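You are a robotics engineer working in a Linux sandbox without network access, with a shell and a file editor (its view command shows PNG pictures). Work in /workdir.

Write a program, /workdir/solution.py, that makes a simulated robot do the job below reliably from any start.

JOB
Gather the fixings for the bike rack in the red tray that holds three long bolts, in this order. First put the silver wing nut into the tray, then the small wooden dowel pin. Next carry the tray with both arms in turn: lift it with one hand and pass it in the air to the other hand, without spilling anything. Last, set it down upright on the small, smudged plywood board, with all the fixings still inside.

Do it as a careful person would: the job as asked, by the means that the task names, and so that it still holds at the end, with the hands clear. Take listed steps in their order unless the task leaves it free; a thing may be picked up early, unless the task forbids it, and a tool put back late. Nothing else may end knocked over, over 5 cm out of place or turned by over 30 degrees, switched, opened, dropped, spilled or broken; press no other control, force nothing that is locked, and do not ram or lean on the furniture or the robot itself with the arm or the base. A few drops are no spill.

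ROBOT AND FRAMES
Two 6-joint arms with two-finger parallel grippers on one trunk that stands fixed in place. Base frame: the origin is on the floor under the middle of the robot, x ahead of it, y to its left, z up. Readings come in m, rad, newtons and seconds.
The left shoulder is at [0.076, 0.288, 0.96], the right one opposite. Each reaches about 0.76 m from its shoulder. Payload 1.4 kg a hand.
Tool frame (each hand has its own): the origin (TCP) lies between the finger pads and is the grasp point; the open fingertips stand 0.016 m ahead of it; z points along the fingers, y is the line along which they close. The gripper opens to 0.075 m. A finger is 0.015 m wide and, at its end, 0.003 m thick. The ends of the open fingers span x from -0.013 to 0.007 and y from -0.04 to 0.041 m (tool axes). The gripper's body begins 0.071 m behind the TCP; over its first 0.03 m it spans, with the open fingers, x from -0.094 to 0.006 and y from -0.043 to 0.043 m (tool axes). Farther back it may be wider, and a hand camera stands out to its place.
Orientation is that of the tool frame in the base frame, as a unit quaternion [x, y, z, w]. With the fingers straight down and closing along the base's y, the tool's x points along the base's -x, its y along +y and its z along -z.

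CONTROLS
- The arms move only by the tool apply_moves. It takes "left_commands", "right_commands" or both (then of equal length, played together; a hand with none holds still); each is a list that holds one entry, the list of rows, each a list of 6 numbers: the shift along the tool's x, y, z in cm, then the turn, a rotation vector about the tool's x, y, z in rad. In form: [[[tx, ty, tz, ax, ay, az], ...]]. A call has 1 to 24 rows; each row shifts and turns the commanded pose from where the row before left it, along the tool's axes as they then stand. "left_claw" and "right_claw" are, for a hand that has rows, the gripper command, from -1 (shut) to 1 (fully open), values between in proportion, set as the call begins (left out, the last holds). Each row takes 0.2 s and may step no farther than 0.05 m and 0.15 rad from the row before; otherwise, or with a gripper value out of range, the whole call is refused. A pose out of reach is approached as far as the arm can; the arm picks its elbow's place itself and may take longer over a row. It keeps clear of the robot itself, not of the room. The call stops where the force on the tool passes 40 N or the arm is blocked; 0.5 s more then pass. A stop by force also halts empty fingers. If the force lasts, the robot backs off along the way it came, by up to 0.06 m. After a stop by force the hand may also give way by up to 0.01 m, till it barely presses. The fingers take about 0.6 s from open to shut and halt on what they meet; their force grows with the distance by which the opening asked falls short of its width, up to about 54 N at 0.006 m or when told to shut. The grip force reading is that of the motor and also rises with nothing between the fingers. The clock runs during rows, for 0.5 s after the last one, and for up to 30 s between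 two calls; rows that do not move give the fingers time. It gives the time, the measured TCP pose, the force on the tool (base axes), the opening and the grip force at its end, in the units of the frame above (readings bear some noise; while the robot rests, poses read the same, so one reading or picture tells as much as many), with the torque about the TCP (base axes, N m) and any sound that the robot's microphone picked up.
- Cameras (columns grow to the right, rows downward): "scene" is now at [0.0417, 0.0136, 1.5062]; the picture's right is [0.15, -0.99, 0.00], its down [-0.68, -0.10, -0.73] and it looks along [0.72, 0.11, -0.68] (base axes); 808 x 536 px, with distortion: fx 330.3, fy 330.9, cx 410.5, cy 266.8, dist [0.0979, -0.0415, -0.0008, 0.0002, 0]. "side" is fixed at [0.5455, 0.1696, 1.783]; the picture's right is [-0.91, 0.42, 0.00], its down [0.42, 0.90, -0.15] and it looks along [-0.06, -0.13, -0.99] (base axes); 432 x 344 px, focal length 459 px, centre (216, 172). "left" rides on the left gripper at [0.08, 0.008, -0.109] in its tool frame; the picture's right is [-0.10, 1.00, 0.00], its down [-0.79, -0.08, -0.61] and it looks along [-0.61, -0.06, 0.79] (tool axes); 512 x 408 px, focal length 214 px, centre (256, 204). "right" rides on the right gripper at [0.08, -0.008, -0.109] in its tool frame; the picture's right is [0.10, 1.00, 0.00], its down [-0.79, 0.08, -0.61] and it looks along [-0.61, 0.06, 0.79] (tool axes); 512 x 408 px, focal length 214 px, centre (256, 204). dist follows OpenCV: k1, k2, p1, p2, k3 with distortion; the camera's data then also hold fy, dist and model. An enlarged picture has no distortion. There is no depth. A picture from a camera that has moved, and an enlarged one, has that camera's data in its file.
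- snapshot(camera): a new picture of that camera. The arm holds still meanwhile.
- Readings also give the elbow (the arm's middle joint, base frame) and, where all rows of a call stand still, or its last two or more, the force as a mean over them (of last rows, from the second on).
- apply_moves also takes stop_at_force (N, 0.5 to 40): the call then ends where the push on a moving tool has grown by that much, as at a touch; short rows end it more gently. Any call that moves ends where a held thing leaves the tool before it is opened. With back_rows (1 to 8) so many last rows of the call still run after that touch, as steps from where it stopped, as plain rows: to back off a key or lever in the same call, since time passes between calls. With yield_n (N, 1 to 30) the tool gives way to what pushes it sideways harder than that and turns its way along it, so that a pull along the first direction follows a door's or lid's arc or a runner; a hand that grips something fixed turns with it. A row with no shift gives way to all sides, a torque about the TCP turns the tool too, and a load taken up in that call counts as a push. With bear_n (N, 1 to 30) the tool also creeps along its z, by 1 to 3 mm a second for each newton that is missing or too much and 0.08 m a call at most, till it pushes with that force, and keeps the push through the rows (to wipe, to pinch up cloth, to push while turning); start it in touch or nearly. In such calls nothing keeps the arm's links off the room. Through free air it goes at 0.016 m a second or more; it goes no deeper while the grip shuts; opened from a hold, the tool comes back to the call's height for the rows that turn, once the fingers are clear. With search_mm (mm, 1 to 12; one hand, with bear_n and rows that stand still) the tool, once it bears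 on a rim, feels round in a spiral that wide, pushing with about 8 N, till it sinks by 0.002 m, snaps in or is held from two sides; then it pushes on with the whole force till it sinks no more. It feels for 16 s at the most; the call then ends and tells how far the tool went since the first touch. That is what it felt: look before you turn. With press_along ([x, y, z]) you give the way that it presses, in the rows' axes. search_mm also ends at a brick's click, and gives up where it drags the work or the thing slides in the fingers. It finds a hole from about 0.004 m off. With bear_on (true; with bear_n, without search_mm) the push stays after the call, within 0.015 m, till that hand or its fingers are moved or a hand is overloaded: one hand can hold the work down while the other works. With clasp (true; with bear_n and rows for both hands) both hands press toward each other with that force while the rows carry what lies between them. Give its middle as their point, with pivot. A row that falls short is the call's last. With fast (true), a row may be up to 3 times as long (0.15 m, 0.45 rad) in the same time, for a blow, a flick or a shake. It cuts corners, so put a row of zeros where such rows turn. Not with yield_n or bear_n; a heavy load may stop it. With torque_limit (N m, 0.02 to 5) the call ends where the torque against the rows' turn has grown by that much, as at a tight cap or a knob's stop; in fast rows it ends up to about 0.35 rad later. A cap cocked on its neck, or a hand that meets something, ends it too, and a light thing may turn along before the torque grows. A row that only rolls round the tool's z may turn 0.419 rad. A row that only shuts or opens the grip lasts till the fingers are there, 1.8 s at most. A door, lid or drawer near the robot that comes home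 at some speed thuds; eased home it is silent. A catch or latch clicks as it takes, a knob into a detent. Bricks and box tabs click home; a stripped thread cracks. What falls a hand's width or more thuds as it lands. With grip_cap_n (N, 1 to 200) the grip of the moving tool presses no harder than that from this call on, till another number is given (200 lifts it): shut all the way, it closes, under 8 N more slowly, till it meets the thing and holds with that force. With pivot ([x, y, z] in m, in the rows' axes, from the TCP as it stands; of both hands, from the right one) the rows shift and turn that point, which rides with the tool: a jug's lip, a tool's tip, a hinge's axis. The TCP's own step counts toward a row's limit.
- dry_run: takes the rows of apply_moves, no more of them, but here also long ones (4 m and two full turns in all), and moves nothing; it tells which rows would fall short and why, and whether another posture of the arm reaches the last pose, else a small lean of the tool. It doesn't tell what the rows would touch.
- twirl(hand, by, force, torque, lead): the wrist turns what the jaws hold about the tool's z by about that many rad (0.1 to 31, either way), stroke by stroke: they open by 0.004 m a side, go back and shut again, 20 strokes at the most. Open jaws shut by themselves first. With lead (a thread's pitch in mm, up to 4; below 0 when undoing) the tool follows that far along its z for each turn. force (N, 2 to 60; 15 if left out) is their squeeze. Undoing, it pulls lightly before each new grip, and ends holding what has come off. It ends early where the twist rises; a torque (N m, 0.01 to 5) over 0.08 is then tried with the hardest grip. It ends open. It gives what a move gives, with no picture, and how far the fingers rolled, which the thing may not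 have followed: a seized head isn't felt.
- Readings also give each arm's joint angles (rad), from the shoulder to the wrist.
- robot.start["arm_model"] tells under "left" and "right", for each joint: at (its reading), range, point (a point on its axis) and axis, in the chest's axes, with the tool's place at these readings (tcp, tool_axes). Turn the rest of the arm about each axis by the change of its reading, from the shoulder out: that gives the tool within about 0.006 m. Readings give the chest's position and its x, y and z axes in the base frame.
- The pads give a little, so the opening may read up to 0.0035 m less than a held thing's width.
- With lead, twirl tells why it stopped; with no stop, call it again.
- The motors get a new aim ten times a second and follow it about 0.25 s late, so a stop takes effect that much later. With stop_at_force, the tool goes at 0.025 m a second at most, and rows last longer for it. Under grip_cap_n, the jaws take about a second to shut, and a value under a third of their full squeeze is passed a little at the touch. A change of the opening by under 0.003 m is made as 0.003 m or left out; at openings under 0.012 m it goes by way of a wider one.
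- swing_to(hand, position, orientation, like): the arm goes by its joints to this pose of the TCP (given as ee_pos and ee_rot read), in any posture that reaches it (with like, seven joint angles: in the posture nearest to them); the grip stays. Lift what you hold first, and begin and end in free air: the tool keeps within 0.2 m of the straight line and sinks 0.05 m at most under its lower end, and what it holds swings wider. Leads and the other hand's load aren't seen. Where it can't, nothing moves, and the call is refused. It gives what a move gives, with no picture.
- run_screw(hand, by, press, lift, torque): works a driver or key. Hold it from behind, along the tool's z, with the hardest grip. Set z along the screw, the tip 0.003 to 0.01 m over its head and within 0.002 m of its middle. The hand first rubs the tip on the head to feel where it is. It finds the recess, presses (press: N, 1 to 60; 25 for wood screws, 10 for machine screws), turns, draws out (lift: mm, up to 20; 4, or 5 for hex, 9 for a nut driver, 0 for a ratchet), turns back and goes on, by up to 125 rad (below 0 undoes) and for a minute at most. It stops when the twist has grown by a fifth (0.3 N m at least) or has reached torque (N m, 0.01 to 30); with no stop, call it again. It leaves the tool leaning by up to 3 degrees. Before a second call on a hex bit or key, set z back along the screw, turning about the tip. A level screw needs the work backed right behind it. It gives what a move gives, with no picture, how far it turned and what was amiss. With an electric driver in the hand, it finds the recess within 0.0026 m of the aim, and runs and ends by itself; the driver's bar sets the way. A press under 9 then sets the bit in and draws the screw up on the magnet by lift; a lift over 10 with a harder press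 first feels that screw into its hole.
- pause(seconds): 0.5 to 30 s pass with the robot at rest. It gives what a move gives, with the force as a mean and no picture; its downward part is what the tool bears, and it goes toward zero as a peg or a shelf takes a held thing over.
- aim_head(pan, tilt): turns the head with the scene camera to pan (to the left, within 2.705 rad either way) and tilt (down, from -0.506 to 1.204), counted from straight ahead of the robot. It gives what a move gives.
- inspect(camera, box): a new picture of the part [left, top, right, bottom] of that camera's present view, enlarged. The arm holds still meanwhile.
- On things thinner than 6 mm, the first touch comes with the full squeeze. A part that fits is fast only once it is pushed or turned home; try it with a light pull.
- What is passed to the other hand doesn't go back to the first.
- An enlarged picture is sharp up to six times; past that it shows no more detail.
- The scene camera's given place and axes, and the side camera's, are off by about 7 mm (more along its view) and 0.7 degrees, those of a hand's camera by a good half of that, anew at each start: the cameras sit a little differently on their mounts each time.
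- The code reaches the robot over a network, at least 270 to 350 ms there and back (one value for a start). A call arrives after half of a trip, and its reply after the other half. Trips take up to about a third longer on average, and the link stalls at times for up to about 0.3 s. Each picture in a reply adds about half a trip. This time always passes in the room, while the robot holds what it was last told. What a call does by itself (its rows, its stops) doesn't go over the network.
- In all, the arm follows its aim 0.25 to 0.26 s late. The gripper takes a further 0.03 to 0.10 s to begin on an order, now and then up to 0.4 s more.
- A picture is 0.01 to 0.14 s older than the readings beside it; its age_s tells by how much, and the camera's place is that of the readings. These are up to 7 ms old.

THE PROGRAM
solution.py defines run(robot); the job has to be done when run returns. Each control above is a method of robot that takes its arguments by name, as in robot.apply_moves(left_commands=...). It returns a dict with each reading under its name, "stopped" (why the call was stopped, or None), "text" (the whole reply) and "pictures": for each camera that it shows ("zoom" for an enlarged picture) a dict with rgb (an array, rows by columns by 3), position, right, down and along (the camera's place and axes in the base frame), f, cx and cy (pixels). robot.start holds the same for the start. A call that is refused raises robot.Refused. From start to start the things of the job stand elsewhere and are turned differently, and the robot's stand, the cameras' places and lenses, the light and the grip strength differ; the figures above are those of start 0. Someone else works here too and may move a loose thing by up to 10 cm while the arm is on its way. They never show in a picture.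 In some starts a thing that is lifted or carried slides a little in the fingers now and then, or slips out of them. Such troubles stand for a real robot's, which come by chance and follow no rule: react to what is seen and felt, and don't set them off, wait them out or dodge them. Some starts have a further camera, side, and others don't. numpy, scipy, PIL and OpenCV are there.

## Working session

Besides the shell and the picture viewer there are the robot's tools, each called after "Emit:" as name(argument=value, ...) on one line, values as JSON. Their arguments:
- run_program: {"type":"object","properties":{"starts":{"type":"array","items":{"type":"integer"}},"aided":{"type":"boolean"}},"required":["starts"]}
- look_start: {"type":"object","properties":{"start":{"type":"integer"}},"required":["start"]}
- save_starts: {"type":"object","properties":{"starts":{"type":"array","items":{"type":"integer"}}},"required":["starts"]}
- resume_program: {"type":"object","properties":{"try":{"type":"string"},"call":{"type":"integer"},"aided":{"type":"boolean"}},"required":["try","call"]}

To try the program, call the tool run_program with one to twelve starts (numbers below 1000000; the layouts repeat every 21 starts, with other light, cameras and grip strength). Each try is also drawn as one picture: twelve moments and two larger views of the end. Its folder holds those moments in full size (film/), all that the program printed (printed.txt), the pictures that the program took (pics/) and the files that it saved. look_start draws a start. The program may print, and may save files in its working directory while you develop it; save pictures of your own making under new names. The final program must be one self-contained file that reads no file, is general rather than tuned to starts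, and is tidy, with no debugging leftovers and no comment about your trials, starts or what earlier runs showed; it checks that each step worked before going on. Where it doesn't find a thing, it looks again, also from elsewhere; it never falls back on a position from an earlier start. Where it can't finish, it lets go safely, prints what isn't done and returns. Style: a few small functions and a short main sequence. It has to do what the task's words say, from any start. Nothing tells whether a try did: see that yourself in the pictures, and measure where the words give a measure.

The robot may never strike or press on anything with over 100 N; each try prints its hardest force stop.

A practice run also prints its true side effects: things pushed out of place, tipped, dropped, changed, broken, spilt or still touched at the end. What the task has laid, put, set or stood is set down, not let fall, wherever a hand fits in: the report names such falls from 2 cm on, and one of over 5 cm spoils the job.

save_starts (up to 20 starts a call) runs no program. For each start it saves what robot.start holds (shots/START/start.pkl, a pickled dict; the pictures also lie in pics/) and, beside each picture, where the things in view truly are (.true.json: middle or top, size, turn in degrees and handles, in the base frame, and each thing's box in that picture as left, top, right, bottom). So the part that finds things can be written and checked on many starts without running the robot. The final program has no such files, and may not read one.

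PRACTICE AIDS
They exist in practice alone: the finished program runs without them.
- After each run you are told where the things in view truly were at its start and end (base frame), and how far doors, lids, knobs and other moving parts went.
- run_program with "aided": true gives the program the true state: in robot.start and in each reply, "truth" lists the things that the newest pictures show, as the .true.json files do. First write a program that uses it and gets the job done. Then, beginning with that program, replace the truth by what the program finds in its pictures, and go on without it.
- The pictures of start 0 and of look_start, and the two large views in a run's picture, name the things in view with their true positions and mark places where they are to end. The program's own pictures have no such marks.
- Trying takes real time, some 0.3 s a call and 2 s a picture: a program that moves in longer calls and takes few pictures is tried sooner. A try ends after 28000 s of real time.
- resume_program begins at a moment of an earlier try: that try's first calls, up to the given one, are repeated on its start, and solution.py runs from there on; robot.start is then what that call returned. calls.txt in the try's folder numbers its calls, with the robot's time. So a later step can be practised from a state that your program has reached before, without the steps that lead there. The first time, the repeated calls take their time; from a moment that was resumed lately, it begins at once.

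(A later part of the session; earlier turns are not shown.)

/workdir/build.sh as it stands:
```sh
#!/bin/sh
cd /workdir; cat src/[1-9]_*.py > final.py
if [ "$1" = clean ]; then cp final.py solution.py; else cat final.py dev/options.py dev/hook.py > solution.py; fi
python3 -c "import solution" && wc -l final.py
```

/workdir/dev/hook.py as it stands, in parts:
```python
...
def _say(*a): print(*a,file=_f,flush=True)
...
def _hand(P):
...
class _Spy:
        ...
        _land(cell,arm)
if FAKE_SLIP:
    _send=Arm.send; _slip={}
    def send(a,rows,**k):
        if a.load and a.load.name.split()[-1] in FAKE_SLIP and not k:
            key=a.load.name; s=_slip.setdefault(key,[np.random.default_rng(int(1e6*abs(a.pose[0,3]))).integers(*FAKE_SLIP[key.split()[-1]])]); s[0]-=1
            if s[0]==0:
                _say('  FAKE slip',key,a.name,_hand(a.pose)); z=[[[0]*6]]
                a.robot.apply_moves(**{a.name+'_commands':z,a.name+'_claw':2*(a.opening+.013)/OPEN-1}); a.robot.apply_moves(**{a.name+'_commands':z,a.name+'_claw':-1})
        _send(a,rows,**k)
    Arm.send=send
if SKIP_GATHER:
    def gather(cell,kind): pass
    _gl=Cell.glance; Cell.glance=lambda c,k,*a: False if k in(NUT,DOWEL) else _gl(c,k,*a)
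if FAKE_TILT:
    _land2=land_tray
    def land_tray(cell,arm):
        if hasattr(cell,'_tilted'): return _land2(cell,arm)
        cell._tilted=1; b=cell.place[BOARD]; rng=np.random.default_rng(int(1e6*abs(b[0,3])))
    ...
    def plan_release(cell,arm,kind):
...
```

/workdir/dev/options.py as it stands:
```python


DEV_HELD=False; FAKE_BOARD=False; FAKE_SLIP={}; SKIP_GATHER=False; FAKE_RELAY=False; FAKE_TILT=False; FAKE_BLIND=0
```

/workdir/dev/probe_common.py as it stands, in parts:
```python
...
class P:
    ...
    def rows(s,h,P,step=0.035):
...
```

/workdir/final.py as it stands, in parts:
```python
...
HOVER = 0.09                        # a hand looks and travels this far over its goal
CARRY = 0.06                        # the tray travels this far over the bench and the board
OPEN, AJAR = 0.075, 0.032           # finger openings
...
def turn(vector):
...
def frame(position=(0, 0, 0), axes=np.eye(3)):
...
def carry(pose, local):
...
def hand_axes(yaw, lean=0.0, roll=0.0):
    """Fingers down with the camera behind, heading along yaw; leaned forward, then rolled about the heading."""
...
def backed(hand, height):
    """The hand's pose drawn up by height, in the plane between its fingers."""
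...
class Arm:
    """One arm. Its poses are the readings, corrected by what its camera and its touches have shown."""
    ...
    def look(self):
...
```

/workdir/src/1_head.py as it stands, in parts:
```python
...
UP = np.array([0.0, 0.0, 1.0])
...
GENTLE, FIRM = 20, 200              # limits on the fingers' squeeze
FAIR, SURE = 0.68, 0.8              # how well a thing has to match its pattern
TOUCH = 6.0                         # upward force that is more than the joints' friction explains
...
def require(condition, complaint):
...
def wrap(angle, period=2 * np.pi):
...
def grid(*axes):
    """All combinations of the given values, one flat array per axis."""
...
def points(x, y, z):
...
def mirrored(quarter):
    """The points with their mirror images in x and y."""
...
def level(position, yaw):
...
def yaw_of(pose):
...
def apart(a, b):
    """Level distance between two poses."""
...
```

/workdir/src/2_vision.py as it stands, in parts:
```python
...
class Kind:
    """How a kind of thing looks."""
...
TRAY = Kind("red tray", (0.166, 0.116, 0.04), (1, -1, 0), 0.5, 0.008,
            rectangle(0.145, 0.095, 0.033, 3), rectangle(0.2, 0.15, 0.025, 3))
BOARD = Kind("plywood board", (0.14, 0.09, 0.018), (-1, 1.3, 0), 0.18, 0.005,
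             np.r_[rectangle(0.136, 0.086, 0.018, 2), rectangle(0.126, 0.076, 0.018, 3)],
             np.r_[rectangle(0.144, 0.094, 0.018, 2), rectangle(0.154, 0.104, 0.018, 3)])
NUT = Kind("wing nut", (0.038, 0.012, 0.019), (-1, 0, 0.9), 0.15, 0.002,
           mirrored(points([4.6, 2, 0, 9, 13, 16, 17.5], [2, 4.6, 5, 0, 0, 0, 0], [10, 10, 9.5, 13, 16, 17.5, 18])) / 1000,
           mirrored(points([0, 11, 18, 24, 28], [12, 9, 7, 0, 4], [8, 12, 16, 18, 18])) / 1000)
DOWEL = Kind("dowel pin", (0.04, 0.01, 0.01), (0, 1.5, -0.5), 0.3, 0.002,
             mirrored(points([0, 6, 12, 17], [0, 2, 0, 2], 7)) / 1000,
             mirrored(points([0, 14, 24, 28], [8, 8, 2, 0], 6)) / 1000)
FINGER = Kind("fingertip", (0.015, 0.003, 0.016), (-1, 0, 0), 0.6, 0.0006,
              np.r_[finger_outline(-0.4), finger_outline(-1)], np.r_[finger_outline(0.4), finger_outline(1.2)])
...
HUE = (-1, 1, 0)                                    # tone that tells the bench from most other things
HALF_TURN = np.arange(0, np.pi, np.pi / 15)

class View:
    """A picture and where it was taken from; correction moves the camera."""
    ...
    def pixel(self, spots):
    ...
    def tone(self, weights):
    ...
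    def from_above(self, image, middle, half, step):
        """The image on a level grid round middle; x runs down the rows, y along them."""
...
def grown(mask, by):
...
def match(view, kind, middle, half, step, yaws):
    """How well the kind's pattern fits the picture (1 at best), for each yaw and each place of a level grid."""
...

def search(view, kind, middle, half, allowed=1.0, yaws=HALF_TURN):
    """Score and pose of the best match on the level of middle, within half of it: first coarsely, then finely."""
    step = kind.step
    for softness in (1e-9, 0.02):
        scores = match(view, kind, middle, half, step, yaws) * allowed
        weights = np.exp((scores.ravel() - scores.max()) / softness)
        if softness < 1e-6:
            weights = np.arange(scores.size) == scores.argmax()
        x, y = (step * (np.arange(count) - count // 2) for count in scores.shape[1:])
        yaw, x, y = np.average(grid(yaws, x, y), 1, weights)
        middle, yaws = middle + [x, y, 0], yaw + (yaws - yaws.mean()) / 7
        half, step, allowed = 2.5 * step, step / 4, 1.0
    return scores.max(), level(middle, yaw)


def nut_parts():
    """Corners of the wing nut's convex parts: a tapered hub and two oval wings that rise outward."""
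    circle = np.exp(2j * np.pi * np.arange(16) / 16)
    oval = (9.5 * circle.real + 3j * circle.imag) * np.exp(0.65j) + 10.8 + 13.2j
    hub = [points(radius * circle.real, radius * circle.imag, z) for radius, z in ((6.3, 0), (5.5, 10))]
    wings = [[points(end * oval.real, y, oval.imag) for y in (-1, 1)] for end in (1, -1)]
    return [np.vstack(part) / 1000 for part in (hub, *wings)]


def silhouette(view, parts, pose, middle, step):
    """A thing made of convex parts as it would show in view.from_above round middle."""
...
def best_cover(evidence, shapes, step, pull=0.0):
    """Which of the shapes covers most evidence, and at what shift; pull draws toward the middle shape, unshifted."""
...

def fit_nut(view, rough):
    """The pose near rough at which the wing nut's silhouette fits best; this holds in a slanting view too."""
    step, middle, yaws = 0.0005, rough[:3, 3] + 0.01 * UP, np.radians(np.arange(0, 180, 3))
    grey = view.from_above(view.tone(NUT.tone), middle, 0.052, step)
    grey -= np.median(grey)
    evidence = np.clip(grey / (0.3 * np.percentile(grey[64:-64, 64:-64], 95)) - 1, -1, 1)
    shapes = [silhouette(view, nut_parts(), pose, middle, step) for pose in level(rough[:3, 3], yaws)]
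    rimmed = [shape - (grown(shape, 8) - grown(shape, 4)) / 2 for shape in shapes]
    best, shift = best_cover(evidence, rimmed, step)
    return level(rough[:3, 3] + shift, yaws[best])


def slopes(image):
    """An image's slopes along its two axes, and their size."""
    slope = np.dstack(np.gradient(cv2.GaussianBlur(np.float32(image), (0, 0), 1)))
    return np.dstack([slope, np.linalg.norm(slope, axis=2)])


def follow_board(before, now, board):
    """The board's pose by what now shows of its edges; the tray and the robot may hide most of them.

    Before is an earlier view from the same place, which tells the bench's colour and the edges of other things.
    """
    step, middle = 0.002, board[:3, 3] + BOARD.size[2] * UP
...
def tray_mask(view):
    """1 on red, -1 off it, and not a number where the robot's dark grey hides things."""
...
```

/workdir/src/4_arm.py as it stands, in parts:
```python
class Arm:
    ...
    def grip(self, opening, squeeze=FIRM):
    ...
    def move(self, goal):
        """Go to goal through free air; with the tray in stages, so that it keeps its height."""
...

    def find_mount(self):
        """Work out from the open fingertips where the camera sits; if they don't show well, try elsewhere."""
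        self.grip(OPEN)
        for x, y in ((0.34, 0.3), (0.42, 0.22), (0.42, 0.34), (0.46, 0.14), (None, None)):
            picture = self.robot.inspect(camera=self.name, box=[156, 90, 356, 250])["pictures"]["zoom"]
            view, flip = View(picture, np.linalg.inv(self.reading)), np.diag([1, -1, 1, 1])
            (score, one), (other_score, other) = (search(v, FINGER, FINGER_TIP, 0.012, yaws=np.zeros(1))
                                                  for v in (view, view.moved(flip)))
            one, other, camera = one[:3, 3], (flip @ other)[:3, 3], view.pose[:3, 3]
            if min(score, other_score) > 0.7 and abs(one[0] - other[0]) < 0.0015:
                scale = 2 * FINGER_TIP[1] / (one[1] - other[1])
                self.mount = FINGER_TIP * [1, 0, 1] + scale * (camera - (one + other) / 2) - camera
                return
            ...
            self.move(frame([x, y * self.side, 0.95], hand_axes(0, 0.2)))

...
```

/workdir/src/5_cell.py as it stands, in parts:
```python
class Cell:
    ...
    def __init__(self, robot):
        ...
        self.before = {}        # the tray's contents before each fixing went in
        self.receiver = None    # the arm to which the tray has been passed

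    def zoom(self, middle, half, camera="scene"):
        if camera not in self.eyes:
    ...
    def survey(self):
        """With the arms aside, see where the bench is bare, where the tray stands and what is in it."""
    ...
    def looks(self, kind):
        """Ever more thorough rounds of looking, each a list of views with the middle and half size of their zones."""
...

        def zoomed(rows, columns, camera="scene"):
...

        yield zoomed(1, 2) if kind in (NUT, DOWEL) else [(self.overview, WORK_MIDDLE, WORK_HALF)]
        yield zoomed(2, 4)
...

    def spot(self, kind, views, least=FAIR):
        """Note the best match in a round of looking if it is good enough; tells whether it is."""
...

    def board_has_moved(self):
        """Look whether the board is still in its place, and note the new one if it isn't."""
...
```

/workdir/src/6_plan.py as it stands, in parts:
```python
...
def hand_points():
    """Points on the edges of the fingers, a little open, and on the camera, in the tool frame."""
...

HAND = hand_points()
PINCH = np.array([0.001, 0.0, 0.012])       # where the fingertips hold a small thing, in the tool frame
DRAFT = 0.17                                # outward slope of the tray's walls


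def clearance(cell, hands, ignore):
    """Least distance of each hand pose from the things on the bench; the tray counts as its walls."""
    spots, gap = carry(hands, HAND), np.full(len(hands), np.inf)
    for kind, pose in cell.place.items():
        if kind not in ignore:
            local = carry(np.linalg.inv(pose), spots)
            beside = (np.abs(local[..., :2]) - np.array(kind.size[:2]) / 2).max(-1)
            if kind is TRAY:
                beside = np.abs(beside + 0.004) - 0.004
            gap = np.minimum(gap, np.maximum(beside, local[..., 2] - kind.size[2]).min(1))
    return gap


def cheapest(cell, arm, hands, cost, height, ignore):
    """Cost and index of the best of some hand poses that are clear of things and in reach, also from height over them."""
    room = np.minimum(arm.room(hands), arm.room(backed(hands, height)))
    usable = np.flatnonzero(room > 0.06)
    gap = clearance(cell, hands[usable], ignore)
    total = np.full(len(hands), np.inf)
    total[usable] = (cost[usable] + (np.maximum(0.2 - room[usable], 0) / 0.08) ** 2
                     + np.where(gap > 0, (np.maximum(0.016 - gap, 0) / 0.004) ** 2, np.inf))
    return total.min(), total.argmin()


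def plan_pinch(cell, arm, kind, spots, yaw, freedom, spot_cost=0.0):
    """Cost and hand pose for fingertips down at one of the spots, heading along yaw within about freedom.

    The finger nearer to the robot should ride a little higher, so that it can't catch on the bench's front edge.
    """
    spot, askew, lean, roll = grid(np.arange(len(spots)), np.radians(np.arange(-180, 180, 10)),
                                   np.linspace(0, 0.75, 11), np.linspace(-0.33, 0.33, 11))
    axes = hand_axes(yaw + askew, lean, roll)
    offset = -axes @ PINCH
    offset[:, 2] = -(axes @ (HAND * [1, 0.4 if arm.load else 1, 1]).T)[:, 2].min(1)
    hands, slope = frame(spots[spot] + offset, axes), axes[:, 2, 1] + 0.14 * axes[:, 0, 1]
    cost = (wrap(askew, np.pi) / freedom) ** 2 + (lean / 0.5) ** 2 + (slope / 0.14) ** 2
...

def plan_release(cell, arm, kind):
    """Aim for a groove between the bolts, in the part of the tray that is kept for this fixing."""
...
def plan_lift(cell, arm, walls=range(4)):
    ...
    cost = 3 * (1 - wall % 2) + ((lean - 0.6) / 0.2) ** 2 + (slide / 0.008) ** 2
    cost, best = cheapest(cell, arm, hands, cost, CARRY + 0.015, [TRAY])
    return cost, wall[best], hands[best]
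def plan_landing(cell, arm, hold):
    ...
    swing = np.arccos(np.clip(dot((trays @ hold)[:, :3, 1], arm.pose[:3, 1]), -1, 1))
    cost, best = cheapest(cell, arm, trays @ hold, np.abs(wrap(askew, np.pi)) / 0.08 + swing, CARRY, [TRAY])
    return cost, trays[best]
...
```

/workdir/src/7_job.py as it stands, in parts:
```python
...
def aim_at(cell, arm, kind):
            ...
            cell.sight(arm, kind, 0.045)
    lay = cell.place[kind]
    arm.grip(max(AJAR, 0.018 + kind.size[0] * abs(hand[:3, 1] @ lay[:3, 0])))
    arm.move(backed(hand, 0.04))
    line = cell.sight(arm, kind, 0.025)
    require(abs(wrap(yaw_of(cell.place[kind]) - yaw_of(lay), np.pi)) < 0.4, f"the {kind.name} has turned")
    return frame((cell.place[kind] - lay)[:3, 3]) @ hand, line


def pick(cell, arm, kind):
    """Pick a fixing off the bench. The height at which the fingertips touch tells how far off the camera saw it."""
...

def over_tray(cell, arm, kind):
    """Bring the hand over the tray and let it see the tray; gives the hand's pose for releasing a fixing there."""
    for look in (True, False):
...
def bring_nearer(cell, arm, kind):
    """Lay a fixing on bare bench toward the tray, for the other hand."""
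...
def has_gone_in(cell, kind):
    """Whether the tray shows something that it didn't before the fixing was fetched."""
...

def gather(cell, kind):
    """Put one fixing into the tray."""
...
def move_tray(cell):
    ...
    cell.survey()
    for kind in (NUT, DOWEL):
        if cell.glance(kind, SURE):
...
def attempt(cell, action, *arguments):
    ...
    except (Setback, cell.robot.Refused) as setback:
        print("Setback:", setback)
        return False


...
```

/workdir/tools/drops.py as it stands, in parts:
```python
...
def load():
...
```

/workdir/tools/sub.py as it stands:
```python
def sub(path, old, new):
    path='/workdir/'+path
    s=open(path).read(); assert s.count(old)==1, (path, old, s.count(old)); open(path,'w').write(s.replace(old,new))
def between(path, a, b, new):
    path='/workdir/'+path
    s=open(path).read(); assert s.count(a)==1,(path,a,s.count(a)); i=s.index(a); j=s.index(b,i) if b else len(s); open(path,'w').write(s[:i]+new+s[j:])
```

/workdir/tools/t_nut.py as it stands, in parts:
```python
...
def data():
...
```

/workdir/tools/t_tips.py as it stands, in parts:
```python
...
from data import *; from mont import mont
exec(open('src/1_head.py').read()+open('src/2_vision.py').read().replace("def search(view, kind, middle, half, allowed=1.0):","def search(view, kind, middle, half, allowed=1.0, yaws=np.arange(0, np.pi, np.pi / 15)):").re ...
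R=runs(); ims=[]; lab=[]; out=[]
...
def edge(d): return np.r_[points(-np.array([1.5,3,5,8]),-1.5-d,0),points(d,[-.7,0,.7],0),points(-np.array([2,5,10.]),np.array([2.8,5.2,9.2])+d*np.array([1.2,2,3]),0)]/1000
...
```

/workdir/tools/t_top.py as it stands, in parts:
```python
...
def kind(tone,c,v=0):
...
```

```bash
cd /workdir; cat > /tmp/e.py <<'EOF'
from sub import *
V='src/2_vision.py'
sub('src/1_head.py','FAIR, SURE = 0.68, 0.8              # how well a thing has to match its pattern','FAIR, GOOD, SURE = 0.66, 0.75, 0.8  # how well a thing has to match its pattern')
sub(V,'DOWEL = Kind(','''TOPPLED = Kind("wing nut on its side", (0.038, 0.022, 0.015), (-1, 0, 0.75), 0.18, 0.002,
               points([0, 0, 4, -4, 9, -9, 13, -13, 16, -16], [7, 1.5, 4, 4, -2.3, -2.3, -5, -5, -7, -7],
                      [8, 6, 7, 7, 4, 4, 3, 3, 2, 2]) / 1000,
               mirrored(points([0, 14, 25], [19, 17, 7], 4)) / 1000)
DOWEL = Kind(''')
sub(V,'HALF_TURN = np.arange(0, np.pi, np.pi / 15)','HALF_TURN, FULL_TURN = np.radians(np.arange(0, 180, 12)), np.radians(np.arange(0, 360, 15))')
between(V,'def search(','def nut_parts','''def placings(scores, yaws, step):
    """The yaw, x and y that go with each of the scores."""
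    return np.array(grid(yaws, *(step * (np.arange(count) - count // 2) for count in scores.shape[1:])))


def search(view, kind, middle, half, allowed=1.0, yaws=HALF_TURN):
    """Score and pose of the best match on the level of middle, within half of it: first coarsely, then finely."""
    coarse = match(view, kind, middle, half, kind.step, yaws) * allowed
    yaw, x, y = placings(coarse, yaws, kind.step)[:, coarse.argmax()]
    middle, yaws, step = middle + [x, y, 0], yaw + (yaws - yaws.mean()) / 7, kind.step / 4
    fine = match(view, kind, middle, 10 * step, step, yaws)
    yaw, x, y = np.average(placings(fine, yaws, step), 1, weights=np.exp((fine.ravel() - fine.max()) / 0.02))
    return fine.max(), level(middle + [x, y, 0], yaw)


''')
between(V,'def fit_nut(','def slopes','''def fit_nut(view, rough):
    """The pose near rough at which the standing wing nut's silhouette fits best; this holds in a slanting view too."""
    step, middle = 0.0005, rough[:3, 3] + 0.01 * UP
    yaws = yaw_of(rough) + np.radians(np.arange(-39, 40, 3))
    grey = cv2.morphologyEx(view.from_above(view.tone(NUT.tone), middle, 0.044, step), cv2.MORPH_TOPHAT, np.ones((45, 45)))
    grey -= np.median(grey)
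    evidence = np.clip(grey / (0.35 * np.percentile(grey[48:-48, 48:-48], 95) + 1e-6) - 1, -1, 1)
    shapes = [silhouette(view, nut_parts(), pose, middle, step) for pose in level(rough[:3, 3], yaws)]
    rimmed = [shape - (grown(shape, 8) - grown(shape, 4)) / 2 for shape in shapes]
    best, shift = best_cover(evidence, rimmed, step)
    return level(rough[:3, 3] + shift, yaws[best])


def recognise(view, kind, middle, half, allowed):
    """Like search, but the wing nut may also lie on its side; that pattern is looser and counts for less."""
    score, pose = search(view, kind, middle, half, allowed)
    if kind is not NUT:
        return score, pose
    toppled, lying = search(view, TOPPLED, middle, half, allowed, FULL_TURN)
    return (toppled - 0.1, lying) if toppled - 0.1 > score else (score, fit_nut(view, pose))


''')
C='src/5_cell.py'
between(C,'    def spot(','    def board_has_moved','''    def matches(self, kind, views):
        """The best match in each view of a round of looking; fixings count only on bare bench."""
        def allowed(middle, half):
            return self.overview.from_above(self.bare, middle, half, kind.step) > 0.4 if kind in FIXINGS else 1.0

        return [recognise(view, kind, middle, half, allowed(middle, half)) for view, middle, half in views]

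    def note(self, kind, matches, least):
        """Note the best of the matches if it is good enough; tells whether it is."""
        score, pose = max(matches, key=lambda entry: entry[0])
        if score > least:
            self.place[kind] = pose
        return score > least

    def find(self, kind):
        """Look ever more thoroughly till there is a good match; failing that, take a fair one."""
        matches = []
        for views in self.looks(kind):
            matches += self.matches(kind, views)
            if self.note(kind, matches, GOOD):
                break
        require(self.note(kind, matches, FAIR), f"the {kind.name} is nowhere to be seen")
        return self.place[kind]

    def glance(self, kind, least=FAIR):
        """One look for a thing that may be hidden or gone; tells whether it was seen."""
        return self.note(kind, self.matches(kind, next(self.looks(kind))), least)

    def sight(self, arm, kind, within):
        """Locate a fixing anew with the hand's camera; gives the line of sight to it, scaled to rise by one."""
        view, middle = arm.look(), self.place[kind][:3, 3]
        beside_tray = view.from_above(cv2.blur(np.float32(tray_mask(view) > 0), (45, 45)), middle, within, kind.step) < 0.55
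        require(self.note(kind, [recognise(view, kind, middle, within, beside_tray)], 0.6),
                f"the {kind.name} is no longer where it was")
        line = (view.pose - self.place[kind])[:3, 3] - kind.size[2] / 2 * UP
        return line / line[2]

''')
sub(C,'yield zoomed(1, 2) if kind in (NUT, DOWEL) else','yield zoomed(1, 2) if kind in FIXINGS else')
sub(V,'FINGER = Kind(','FIXINGS = NUT, DOWEL\nFINGER = Kind(')
sub('src/7_job.py','for kind in (NUT, DOWEL):','for kind in FIXINGS:')
EOF
cd tools; PYTHONPATH=. python3 /tmp/e.py; cd ..; ./build.sh; cat > /tmp/t3.py <<'EOF'
import sys; sys.path.insert(0,'/workdir/tools')
from t_nut import *
np.set_printoptions(suppress=True,linewidth=200)
O={r['name']:r for r in pickle.load(open('/tmp/nut.pkl','rb'))}
def one(a):
    name,p,corr,mid,half,(c,y,tilt)=a; v=View(p,corr); half=max(half,.03)
    ok=v.from_above(cv2.blur(np.float32(tray_mask(v)>0),(45,45)),mid,half,.002)<.55
    s,q=recognise(v,NUT,mid,half,ok); o=O[name]; ref=o['p1'] if tilt>45 else o['d'][0][1]
    return name,tilt>45,s,np.degrees(abs(wrap(yaw_of(q)-np.radians(y),np.pi))),1000*apart(q,ref),s-o['s0']
with Pool(2) as P: R=P.map(one,data())
for top in(0,1):
    A=np.array([r[2:] for r in R if r[1]==top]); print(np.percentile(A,[0,5,25,50,75,95,100],axis=0).round(2).T)
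for r in R:
    if r[2]<.62 or r[3]>(25 if r[1] else 10) or r[4]>(5 if r[1] else 2.5): print(r[0],r[1],np.round(r[2:],2))
EOF
export OMP_NUM_THREADS=1 MALLOC_TRIM_THRESHOLD_=2000000000 MALLOC_MMAP_THRESHOLD_=1000000000; time python3 /tmp/t3.py
```

```text
1045 final.py
[[0.62 0.85 0.91 0.97 1.   1.   1.  ]
 [0.05 0.15 0.75 1.59 3.25 6.93 8.17]
 [0.   0.   0.5  0.5  0.71 2.06 8.27]
 [0.   0.   0.   0.   0.   0.   0.02]]
[[ 0.48  0.66  0.83  0.89  0.9   0.9   0.91]
 [ 0.18  0.47  2.46  4.43 10.15 28.04 55.28]
 [ 0.01  0.07  0.25  0.51  0.88  7.67 42.85]
 [ 0.    0.03  0.08  0.12  0.18  0.25  0.29]]
022_start70#4 False [0.62 8.06 3.91 0.  ]
024_start35#2 False [0.85 7.4  8.27 0.02]
025_start21@3 True [ 0.7  55.28  7.5   0.  ]
025_start21@11 True [ 0.89 11.42  7.54  0.12]
025_start23@28 True [ 0.9  40.16  1.56  0.05]
025_start23@29 True [ 0.9  32.22  2.59  0.09]
025_start25@32 True [ 0.53  6.76 11.72  0.05]
025_start25@33 True [ 0.6  46.16  9.83  0.  ]
025_start25@35 True [ 0.6  10.82  7.83  0.05]
025_start25@47 True [ 0.9  34.34  2.6   0.09]
025_start33@87 True [ 0.91 10.51  9.17  0.  ]
025_start36@113 True [ 0.48  6.41 42.85  0.05]
real	1m9.545s
user	1m10.141s
sys	0m32.538s
```

```bash
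cd /workdir; cat > /tmp/t4.py <<'EOF'
import sys; sys.path.insert(0,'/workdir/tools')
from t_nut import *
O={r['name']:r for r in pickle.load(open('/tmp/nut.pkl','rb'))}
want=['022_start70#4','024_start35#2','025_start21@3','025_start23@28','025_start25@32','025_start25@33','025_start25@35','025_start36@113']
A=[];B=[]
for name,p,corr,mid,half,(c,y,tilt) in data():
    if name not in want: continue
    v=View(p,corr); half=max(half,.03); ok=v.from_above(cv2.blur(np.float32(tray_mask(v)>0),(45,45)),mid,half,.002)<.55
    s,q=recognise(v,NUT,mid,half,ok); m=mid+.008*UP; o=O[name]; ref=o['p1'] if tilt>45 else o['d'][0][1]
    im=v.from_above(p['rgb'],m,.055,.0005); g=v.from_above(v.tone(NUT.tone),m,.055,.0005); g=np.uint8(np.clip((g-np.median(g))/.3*128+128,0,255))
    for Q,col in((ref,(0,0,255)),(q,(0,255,0))):
        e=(carry(Q,points([-.019,.019],0,0))-m)[:,1::-1]/.0005+110; cv2.line(im,*[tuple(map(int,x)) for x in e],col,1)
    cv2.putText(im,name[4:]+' %.2f'%s,(2,12),0,.4,(255,255,0)); A.append(im); B.append(np.dstack([g]*3))
cv2.imwrite('/workdir/view/a.png',np.vstack([np.hstack(A),np.hstack(B)])[...,::-1])
EOF
python3 /tmp/t4.py
```

```text
(no output)
```

View /workdir/view/a.png

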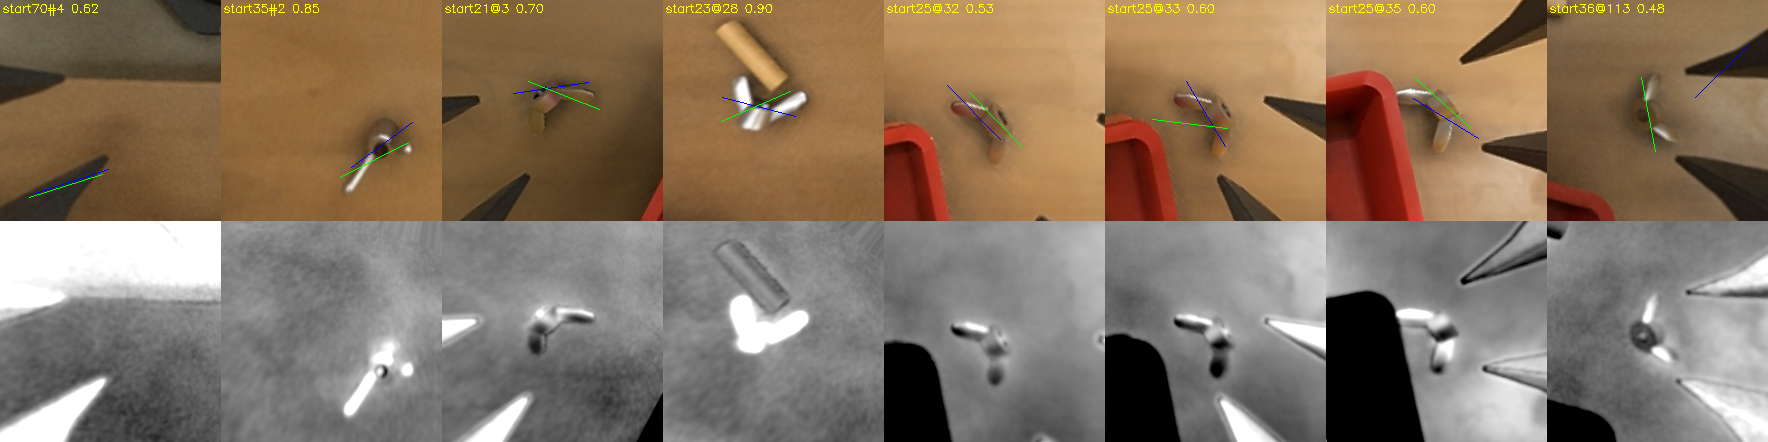

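```bash
cd /workdir; cat > /tmp/e.py <<'EOF'
from sub import *
V='src/2_vision.py'; C='src/5_cell.py'; P='src/6_plan.py'; J='src/7_job.py'
sub(V,'''    grey = cv2.morphologyEx(view.from_above(view.tone(NUT.tone), middle, 0.044, step), cv2.MORPH_TOPHAT, np.ones((45, 45)))
    grey -= np.median(grey)
    evidence = np.clip(grey / (0.35 * np.percentile(grey[48:-48, 48:-48], 95) + 1e-6) - 1, -1, 1)
''','''    grey = view.from_above(view.tone(NUT.tone), middle, 0.052, step)
    grey = cv2.morphologyEx(grey, cv2.MORPH_TOPHAT, np.ones((45, 45)))
    grey -= np.median(grey)
    evidence = np.clip(grey / (0.35 * max(np.percentile(grey[64:-64, 64:-64], 95), 0.01)) - 1, -1, 1)
''')
between(C,'        view, middle = arm.look(), self.place[kind][:3, 3]','        line = (view.pose','''        view, middle = arm.look(), self.place[kind][:3, 3]
        allowed = view.from_above(arm.blocked(view), middle, within, kind.step) < 0.55
        require(self.note(kind, [recognise(view, kind, middle, within, allowed)], 0.55),
                f"the {kind.name} is no longer where it was")
''')
sub('src/4_arm.py','    def find_mount(self):','''    def blocked(self, view):
        """How much the tray and the hand's own fingers fill its view round each pixel."""
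        share = cv2.blur(np.float32(tray_mask(view) > 0), (45, 45))
        for side in (1, -1):
            finger = points(0.003, side * (self.opening / 2 + np.array([0.002, 0.012])), [0.012, -0.04])
            cv2.polylines(share, [np.int32(view.pixel(carry(self.pose, finger)))], False, 1, 18)
        return share

    def find_mount(self):''')
between(P,'HAND = hand_points()','def plan_release','''HAND = hand_points()
GAZE = np.linspace([0.005, 0, 0], [0.04, 0, -0.065], 20)     # the camera's line of sight to what the hand picks
PINCH = np.array([0.001, 0.0, 0.012])       # where the fingertips hold a small thing, in the tool frame
DRAFT = 0.17                                # outward slope of the tray's walls


def clearance(cell, hands, body, ignore):
    """Least distance of the body's points, for each hand pose, from things on the bench; the tray counts as its walls."""
    spots, gap = carry(hands, body), np.full(len(hands), np.inf)
    for kind, pose in cell.place.items():
        if kind is not ignore:
            local = carry(np.linalg.inv(pose), spots)
            beside, above = (np.abs(local[..., :2]) - np.array(kind.size[:2]) / 2).max(-1), local[..., 2] - kind.size[2]
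            if kind is TRAY:
                beside = np.abs(beside + 0.003 - DRAFT * np.minimum(above, 0)) - 0.003
            gap = np.minimum(gap, np.maximum(beside, above).min(1))
    return gap


def cheapest(cell, arm, hands, cost, height, ignore, body=HAND):
    """Cost and index of the best of some hand poses that are clear of things and in reach, also from height over them."""
    room = np.minimum(arm.room(hands), arm.room(backed(hands, height)))
    usable = np.flatnonzero(room > 0.06)
    gap = clearance(cell, hands[usable], body, ignore)
    total = np.full(len(hands), np.inf)
    total[usable] = (cost[usable] + (np.maximum(0.2 - room[usable], 0) / 0.08) ** 2
                     + np.where(gap > 0, (np.maximum(0.016 - gap, 0) / 0.004) ** 2, np.inf))
    return total.min(), total.argmin()


def plan_pinch(cell, arm, kind, spots, yaw, freedom, spot_cost=0.0, body=HAND):
    """Cost and hand pose for fingertips down at one of the spots, heading along yaw within about freedom.

    The finger nearer to the robot should ride a little higher, so that it can't catch on the bench's front edge.
    """
    spot, askew, lean, roll = grid(np.arange(len(spots)), np.radians(np.arange(-180, 180, 10)),
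                                   np.r_[-0.45, -0.3, -0.15, np.linspace(0, 0.75, 11)], np.linspace(-0.33, 0.33, 11))
    axes = hand_axes(yaw + askew, lean, roll)
    offset = -axes @ PINCH
    offset[:, 2] = -(axes @ (HAND * [1, 0.4 if arm.load else 1, 1]).T)[:, 2].min(1)
    hands, slope = frame(spots[spot] + offset, axes), axes[:, 2, 1] + 0.14 * axes[:, 0, 1]
    cost = (wrap(askew, np.pi) / freedom) ** 2 + (lean / np.where(lean > 0, 0.5, 0.15)) ** 2 + (slope / 0.14) ** 2
    cost += 0.5 * (1 - axes[:, :, 1] @ arm.pose[:3, 1]) + np.broadcast_to(spot_cost, len(spots))[spot]
    cost, best = cheapest(cell, arm, hands, cost, HOVER, kind, body)
    return cost, hands[best]


def plan_pick(cell, arm, kind):
    lay = cell.place[kind]
    return plan_pinch(cell, arm, kind, lay[None, :3, 3], yaw_of(lay), 0.28, body=np.r_[HAND, GAZE])


''')
sub(P,'CARRY + 0.015, [TRAY])','CARRY + 0.015, TRAY)')
sub(P,'swing, CARRY, [TRAY])','swing, CARRY, TRAY)')
between(J,'    lay = cell.place[kind]\n    arm.grip(max','def pick(','''    lay = cell.place[kind]
    arm.move(backed(hand, 0.04))
    line = cell.sight(arm, kind, 0.025)
    arm.grip(max(AJAR, 0.018 + kind.size[0] * abs(hand[:3, 1] @ cell.place[kind][:3, 0])))
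    return frame((cell.place[kind] - lay)[:3, 3]) @ hand, line


''')
EOF
cd tools; PYTHONPATH=. python3 /tmp/e.py; cd ..; ./build.sh; export OMP_NUM_THREADS=1 MALLOC_TRIM_THRESHOLD_=2000000000 MALLOC_MMAP_THRESHOLD_=1000000000; python3 /tmp/t3.py | grep -v 025_
```

```text
1055 final.py
[[0.62 0.85 0.91 0.97 1.   1.   1.  ]
 [0.05 0.15 0.79 1.65 3.25 7.26 8.17]
 [0.   0.   0.5  0.5  0.71 2.06 8.27]
 [0.   0.   0.   0.   0.   0.   0.02]]
[[ 0.48  0.66  0.83  0.89  0.9   0.9   0.91]
 [ 0.18  0.47  2.46  4.43 10.15 28.04 55.28]
 [ 0.01  0.07  0.25  0.51  0.88  7.67 42.85]
 [ 0.    0.03  0.08  0.12  0.18  0.25  0.29]]
022_start70#4 False [0.62 8.06 3.91 0.  ]
024_start35#2 False [0.85 7.4  8.27 0.02]
```

```bash
cd /workdir; cat > /tmp/t4.py <<'EOF'
import sys; sys.path.insert(0,'/workdir/tools')
from t_nut import *
O={r['name']:r for r in pickle.load(open('/tmp/nut.pkl','rb'))}
for name,p,corr,mid,half,(c,y,tilt) in data():
    if name!='024_start35#2': continue
    v=View(p,corr); s0,p0=search(v,NUT,mid,half); s1,p1=search(v,TOPPLED,mid,half,yaws=FULL_TURN); print(s0,s1,half,mid,c,y)
    q=fit_nut(v,p0); o=O[name]; m=p0[:3,3]+.01*UP; A=[]
    for Q in(p0,q,o['d'][0][1],o['old']):
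        im=v.from_above(p['rgb'],m,.032,.0005); s=silhouette(v,nut_parts(),Q,m,.0005); e=(grown(s>.5,1)-(s>.5))>0; im[e]=(0,255,0); A.append(cv2.resize(im,None,fx=3,fy=3)); print(Q[:3,3],np.degrees(yaw_of(Q)))
    cv2.imwrite('/workdir/view/a.png',np.hstack(A)[...,::-1])
EOF
python3 /tmp/t4.py
```

```text
0.8281078 0.94518054 0.045 [ 0.56700682 -0.07706237  0.762     ] [0.575, -0.058, 0.772] -55.0
[ 0.57694209 -0.05147935  0.762     ] 149.50670562299655
[ 0.58594209 -0.05147935  0.762     ] 122.50670562299655
[ 0.58444209 -0.05147935  0.762     ] 126.0
[ 0.58494209 -0.05097935  0.762     ] 123.00000000000001
```

View /workdir/view/a.png

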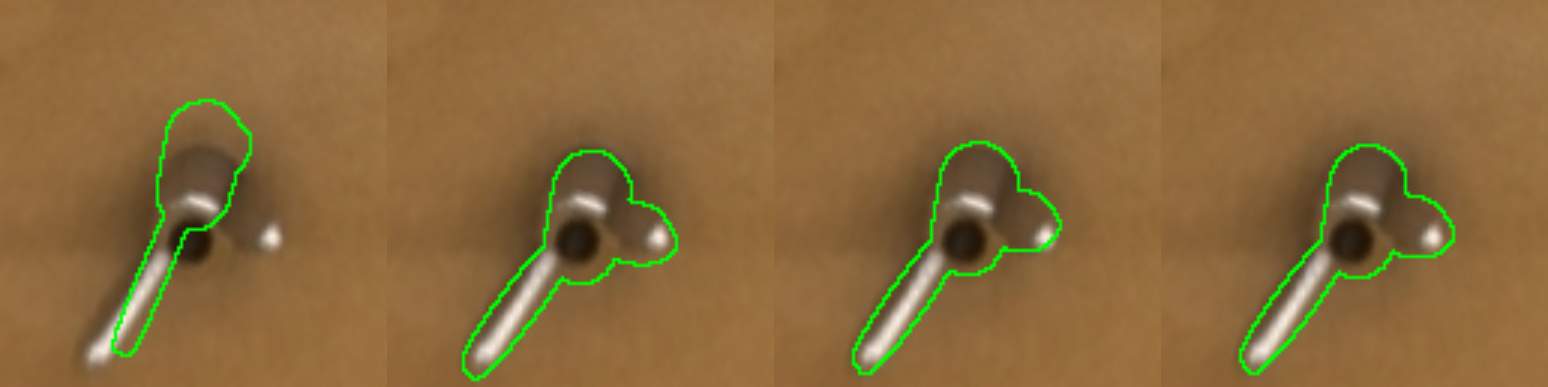

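```bash
cd /workdir; cat > /tmp/e.py <<'EOF'
from sub import *
V='src/2_vision.py'; C='src/5_cell.py'
between(V,'TOPPLED = Kind(','DOWEL = Kind(','''ON_SIDE = frame([0, 0.0087, 0.0091], turn([2.0, 0, 0]))     # a toppled wing nut rests on its hub and both wing tips
TOPPLED = Kind("toppled wing nut", (0.038, 0.022, 0.015), (-1, 0, 0.75), 0.18, 0.002,
               carry(ON_SIDE, mirrored(points([0, 4, 0, 9, 13, 16], 0, [2, 5, 8, 12, 15, 17])) / 1000),
               mirrored(points([0, 14, 25], [19, 17, 7], 4)) / 1000)
''')
between(V,'def fit_nut(','def slopes','''def fit_nut(view, rough):
    """The place and yaw near rough at which the wing nut's silhouette, standing or toppled, fits best."""
    step, middle, parts = 0.0005, rough[:3, 3] + 0.01 * UP, nut_parts()
    grey = view.from_above(view.tone(TOPPLED.tone), middle, 0.052, step)
    grey = cv2.morphologyEx(grey, cv2.MORPH_TOPHAT, np.ones((45, 45)))
    grey -= np.median(grey)
    evidence = np.clip(grey / (0.4 * max(np.percentile(grey[64:-64, 64:-64], 95), 0.01)) - 1, -1, 1)
    standing = level(rough[:3, 3], np.radians(np.arange(0, 180, 4)))
    poses = np.r_[standing, level(rough[:3, 3], np.radians(np.arange(0, 360, 8))) @ ON_SIDE]
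    shapes = [silhouette(view, parts, pose, middle, step) for pose in poses]
    best, shift = best_cover(evidence, [shape - (grown(shape, 8) - grown(shape, 4)) / 2 for shape in shapes], step)
    return level(rough[:3, 3] + shift, yaw_of(poses[best]))


''')
sub(V,'def nut_parts():','''def recognise(view, kind, middle, half, allowed):
    """All matches for a thing; that of a toppled wing nut counts for less, since its pattern is looser."""
    matches = [search(view, kind, middle, half, allowed)]
    if kind is NUT:
        score, pose = search(view, TOPPLED, middle, half, allowed, FULL_TURN)
        matches.append((score - 0.1, pose))
    return matches


def nut_parts():''')
sub(C,'''        return [recognise(view, kind, middle, half, allowed(middle, half)) for view, middle, half in views]''',
'''        return [found for view, *zone in views for found in recognise(view, kind, *zone, allowed(*zone))]''')
sub(C,'"""The best match in each view of a round','"""The matches in the views of a round')
sub(C,'''[recognise(view, kind, middle, within, allowed)], 0.55),
                f"the {kind.name} is no longer where it was")
''','''recognise(view, kind, middle, within, allowed), 0.55),
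                f"the {kind.name} is no longer where it was")
        if kind is NUT:
            self.place[kind] = fit_nut(view, self.place[kind])
''')
EOF
cd tools; PYTHONPATH=. python3 /tmp/e.py; cd ..; ./build.sh; export OMP_NUM_THREADS=1 MALLOC_TRIM_THRESHOLD_=2000000000 MALLOC_MMAP_THRESHOLD_=1000000000; sed -i 's/s,q=recognise(v,NUT,mid,half,ok);/s,q=max(recognise(v,NUT,mid,half,ok),key=lambda e:e[0]); q=fit_nut(v,q);/' /tmp/t3.py; time python3 /tmp/t3.py
```

```text
1057 final.py
[[ 0.62  0.86  0.91  0.97  1.    1.    1.  ]
 [ 0.    0.    1.    1.    3.    5.   36.  ]
 [ 0.    0.    0.    0.5   0.5   0.71  9.9 ]
 [ 0.    0.    0.    0.    0.    0.    0.03]]
[[ 0.48  0.66  0.83  0.89  0.9   0.9   0.91]
 [ 0.    1.    2.    4.    8.25 21.   67.  ]
 [ 0.09  0.36  1.03  1.72  3.01  7.6  46.93]
 [ 0.    0.03  0.08  0.12  0.18  0.25  0.3 ]]
022_start70#4 False [ 0.62 36.    9.9   0.  ]
025_start21@3 True [0.7  5.   5.46 0.  ]
025_start23@23 True [0.84 8.   6.19 0.07]
025_start23@27 True [ 0.72 21.    6.52  0.06]
025_start25@32 True [0.53 5.   4.42 0.05]
025_start25@33 True [ 0.6  19.   11.84  0.  ]
025_start25@34 True [ 0.7  31.   14.23  0.24]
025_start25@35 True [ 0.58 23.    8.92  0.03]
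025_start33@94 True [0.85 4.   6.43 0.07]
025_start33@95 True [0.86 8.   5.52 0.14]
025_start33@101 True [0.9  1.   5.3  0.13]
025_start36@112 True [ 0.66 67.   10.98  0.1 ]
025_start36@113 True [ 0.48 27.   46.93  0.06]
real	1m57.235s
user	3m42.331s
sys	0m4.030s
```

```bash
cd /workdir; cat > /tmp/e.py <<'EOF'
from sub import *
V='src/2_vision.py'; C='src/5_cell.py'; P='src/6_plan.py'; J='src/7_job.py'
between(J,'def gather(cell, kind):','    over_tray(cell, arm, kind)\n    pick','''def choose_arm(cell, kind):
    """Find a fixing and what lies round it; gives the arm that suits it, if possible one that reaches the tray too."""
    cell.find(BOARD)
    cell.find(kind)
    if kind is NUT:
        cell.glance(DOWEL)
    return min(cell.arms, key=lambda arm: plan_pick(cell, arm, kind)[0] + min(plan_release(cell, arm, kind)[0], 100))


def gather(cell, kind):
    """Put one fixing into the tray."""
    cell.survey()
    if has_gone_in(cell, kind) and not cell.glance(kind, SURE):
        return
    arm = choose_arm(cell, kind)
    if np.isinf(plan_release(cell, arm, kind)[0]):
        pick(cell, arm, kind)
        bring_nearer(cell, arm, kind)
        cell.survey()
        arm = choose_arm(cell, kind)
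''')
sub(P,'''def plan_pick(cell, arm, kind):
    lay = cell.place[kind]
    return plan_pinch(cell, arm, kind, lay[None, :3, 3], yaw_of(lay), 0.28, body=np.r_[HAND, GAZE])''','''def plan_pick(cell, arm, kind):
    """Pinch a fixing across its length; after each setback from a slightly different side, for a new view of it."""
    lay, swerve = cell.place[kind], 0.3 * np.sin(2 * cell.setbacks)
    return plan_pinch(cell, arm, kind, lay[None, :3, 3], yaw_of(lay) + swerve, 0.28, body=np.r_[HAND, GAZE])''')
sub(C,"        self.receiver = None    # the arm to which the tray has been passed\n","        self.receiver = None    # the arm to which the tray has been passed\n        self.setbacks = 0\n")
sub(J,'''        print("Setback:", setback)
''','''        print("Setback:", setback)
        cell.setbacks += 1
''')
between('dev/hook.py','if FAKE_SLIP:','if SKIP_GATHER','''if FAKE_SLIP:
    _send=Arm.send; _slip={}
    def send(a,rows,**k):
        if a.load and a.load.name.split()[-1] in FAKE_SLIP and not k:
            key=a.load.name; s=_slip.setdefault(key,[np.random.default_rng(int(1e6*abs(a.pose[0,3]))).integers(*FAKE_SLIP[key.split()[-1]])])
            if a.load is TRAY: n=len(rows) if s[0]!=1 else 0; s[0]-=1
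            elif a.pose[2,3]>.82 and len(rows)>2: n=s[0] if s[0]>=0 else len(rows); s[0]-=len(rows)
            else: n=len(rows)
            if n<len(rows):
                z=[[[0]*6]]
                if n: a.robot.apply_moves(**{a.name+'_commands':[rows[:n].tolist()]})
                _say('  FAKE slip',key,a.name,_hand(a.pose),n,len(rows)); rows=rows[n:]
                a.robot.apply_moves(**{a.name+'_commands':[rows[:2].tolist()] if a.load is not TRAY else z,a.name+'_claw':2*(a.opening+.013)/OPEN-1}); a.robot.apply_moves(**{a.name+'_commands':z,a.name+'_claw':-1})
                if a.load is not TRAY: rows=np.zeros((1,6))
        _send(a,rows,**k)
    Arm.send=send
''')
EOF
cd tools; PYTHONPATH=. python3 /tmp/e.py; cd ..; echo "DEV_HELD=False; FAKE_BOARD=False; FAKE_SLIP={'nut':(0,6),'pin':(0,6)}; SKIP_GATHER=False; FAKE_RELAY=False; FAKE_TILT=False; FAKE_BLIND=0; SKIP_TRAY=True" > dev/options.py; printf 'if SKIP_TRAY:\n    def move_tray(cell): pass\n' >> dev/hook.py; sed -i '1i\\' dev/options.py; ./build.sh; cat tools/res.py | head -30
```

```text
1064 final.py
"""One line per run from the trace's truth lines."""
import sys,glob,re,numpy as np
for d in sorted(glob.glob('runs/%s*'%sys.argv[1]),key=lambda s:(s.split('_')[0],int(s.split('start')[1].split('_')[0]))):
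    T={}; first={}; sb=[]; end=''
    for l in open(d+'/trace.txt'):
        m=re.match(r'\s+TRUTH (.*) (\[.*\]) (\S+) (\S+)',l)
        if m: T[m[1]]=(np.array(eval(m[2])),float(m[3]),float(m[4])); first.setdefault(m[1],T[m[1]])
        if l.startswith('!!'): sb.append(l[11:].strip())
        if l.startswith('END'): end=l.strip()
    try:
        t,b=T['bolt tray'],T['rough plywood blank']
        print(d[5:],'off',np.round(1000*(t[0]-b[0])).astype(int),'askew %.0f'%((t[1]-b[1]+90)%180-90),'tilt',t[2],'board moved %.0f'%(1000*np.linalg.norm(b[0]-first['rough plywood blank'][0])),end[4:],sb)
    except KeyError: print(d,end,sb)
```

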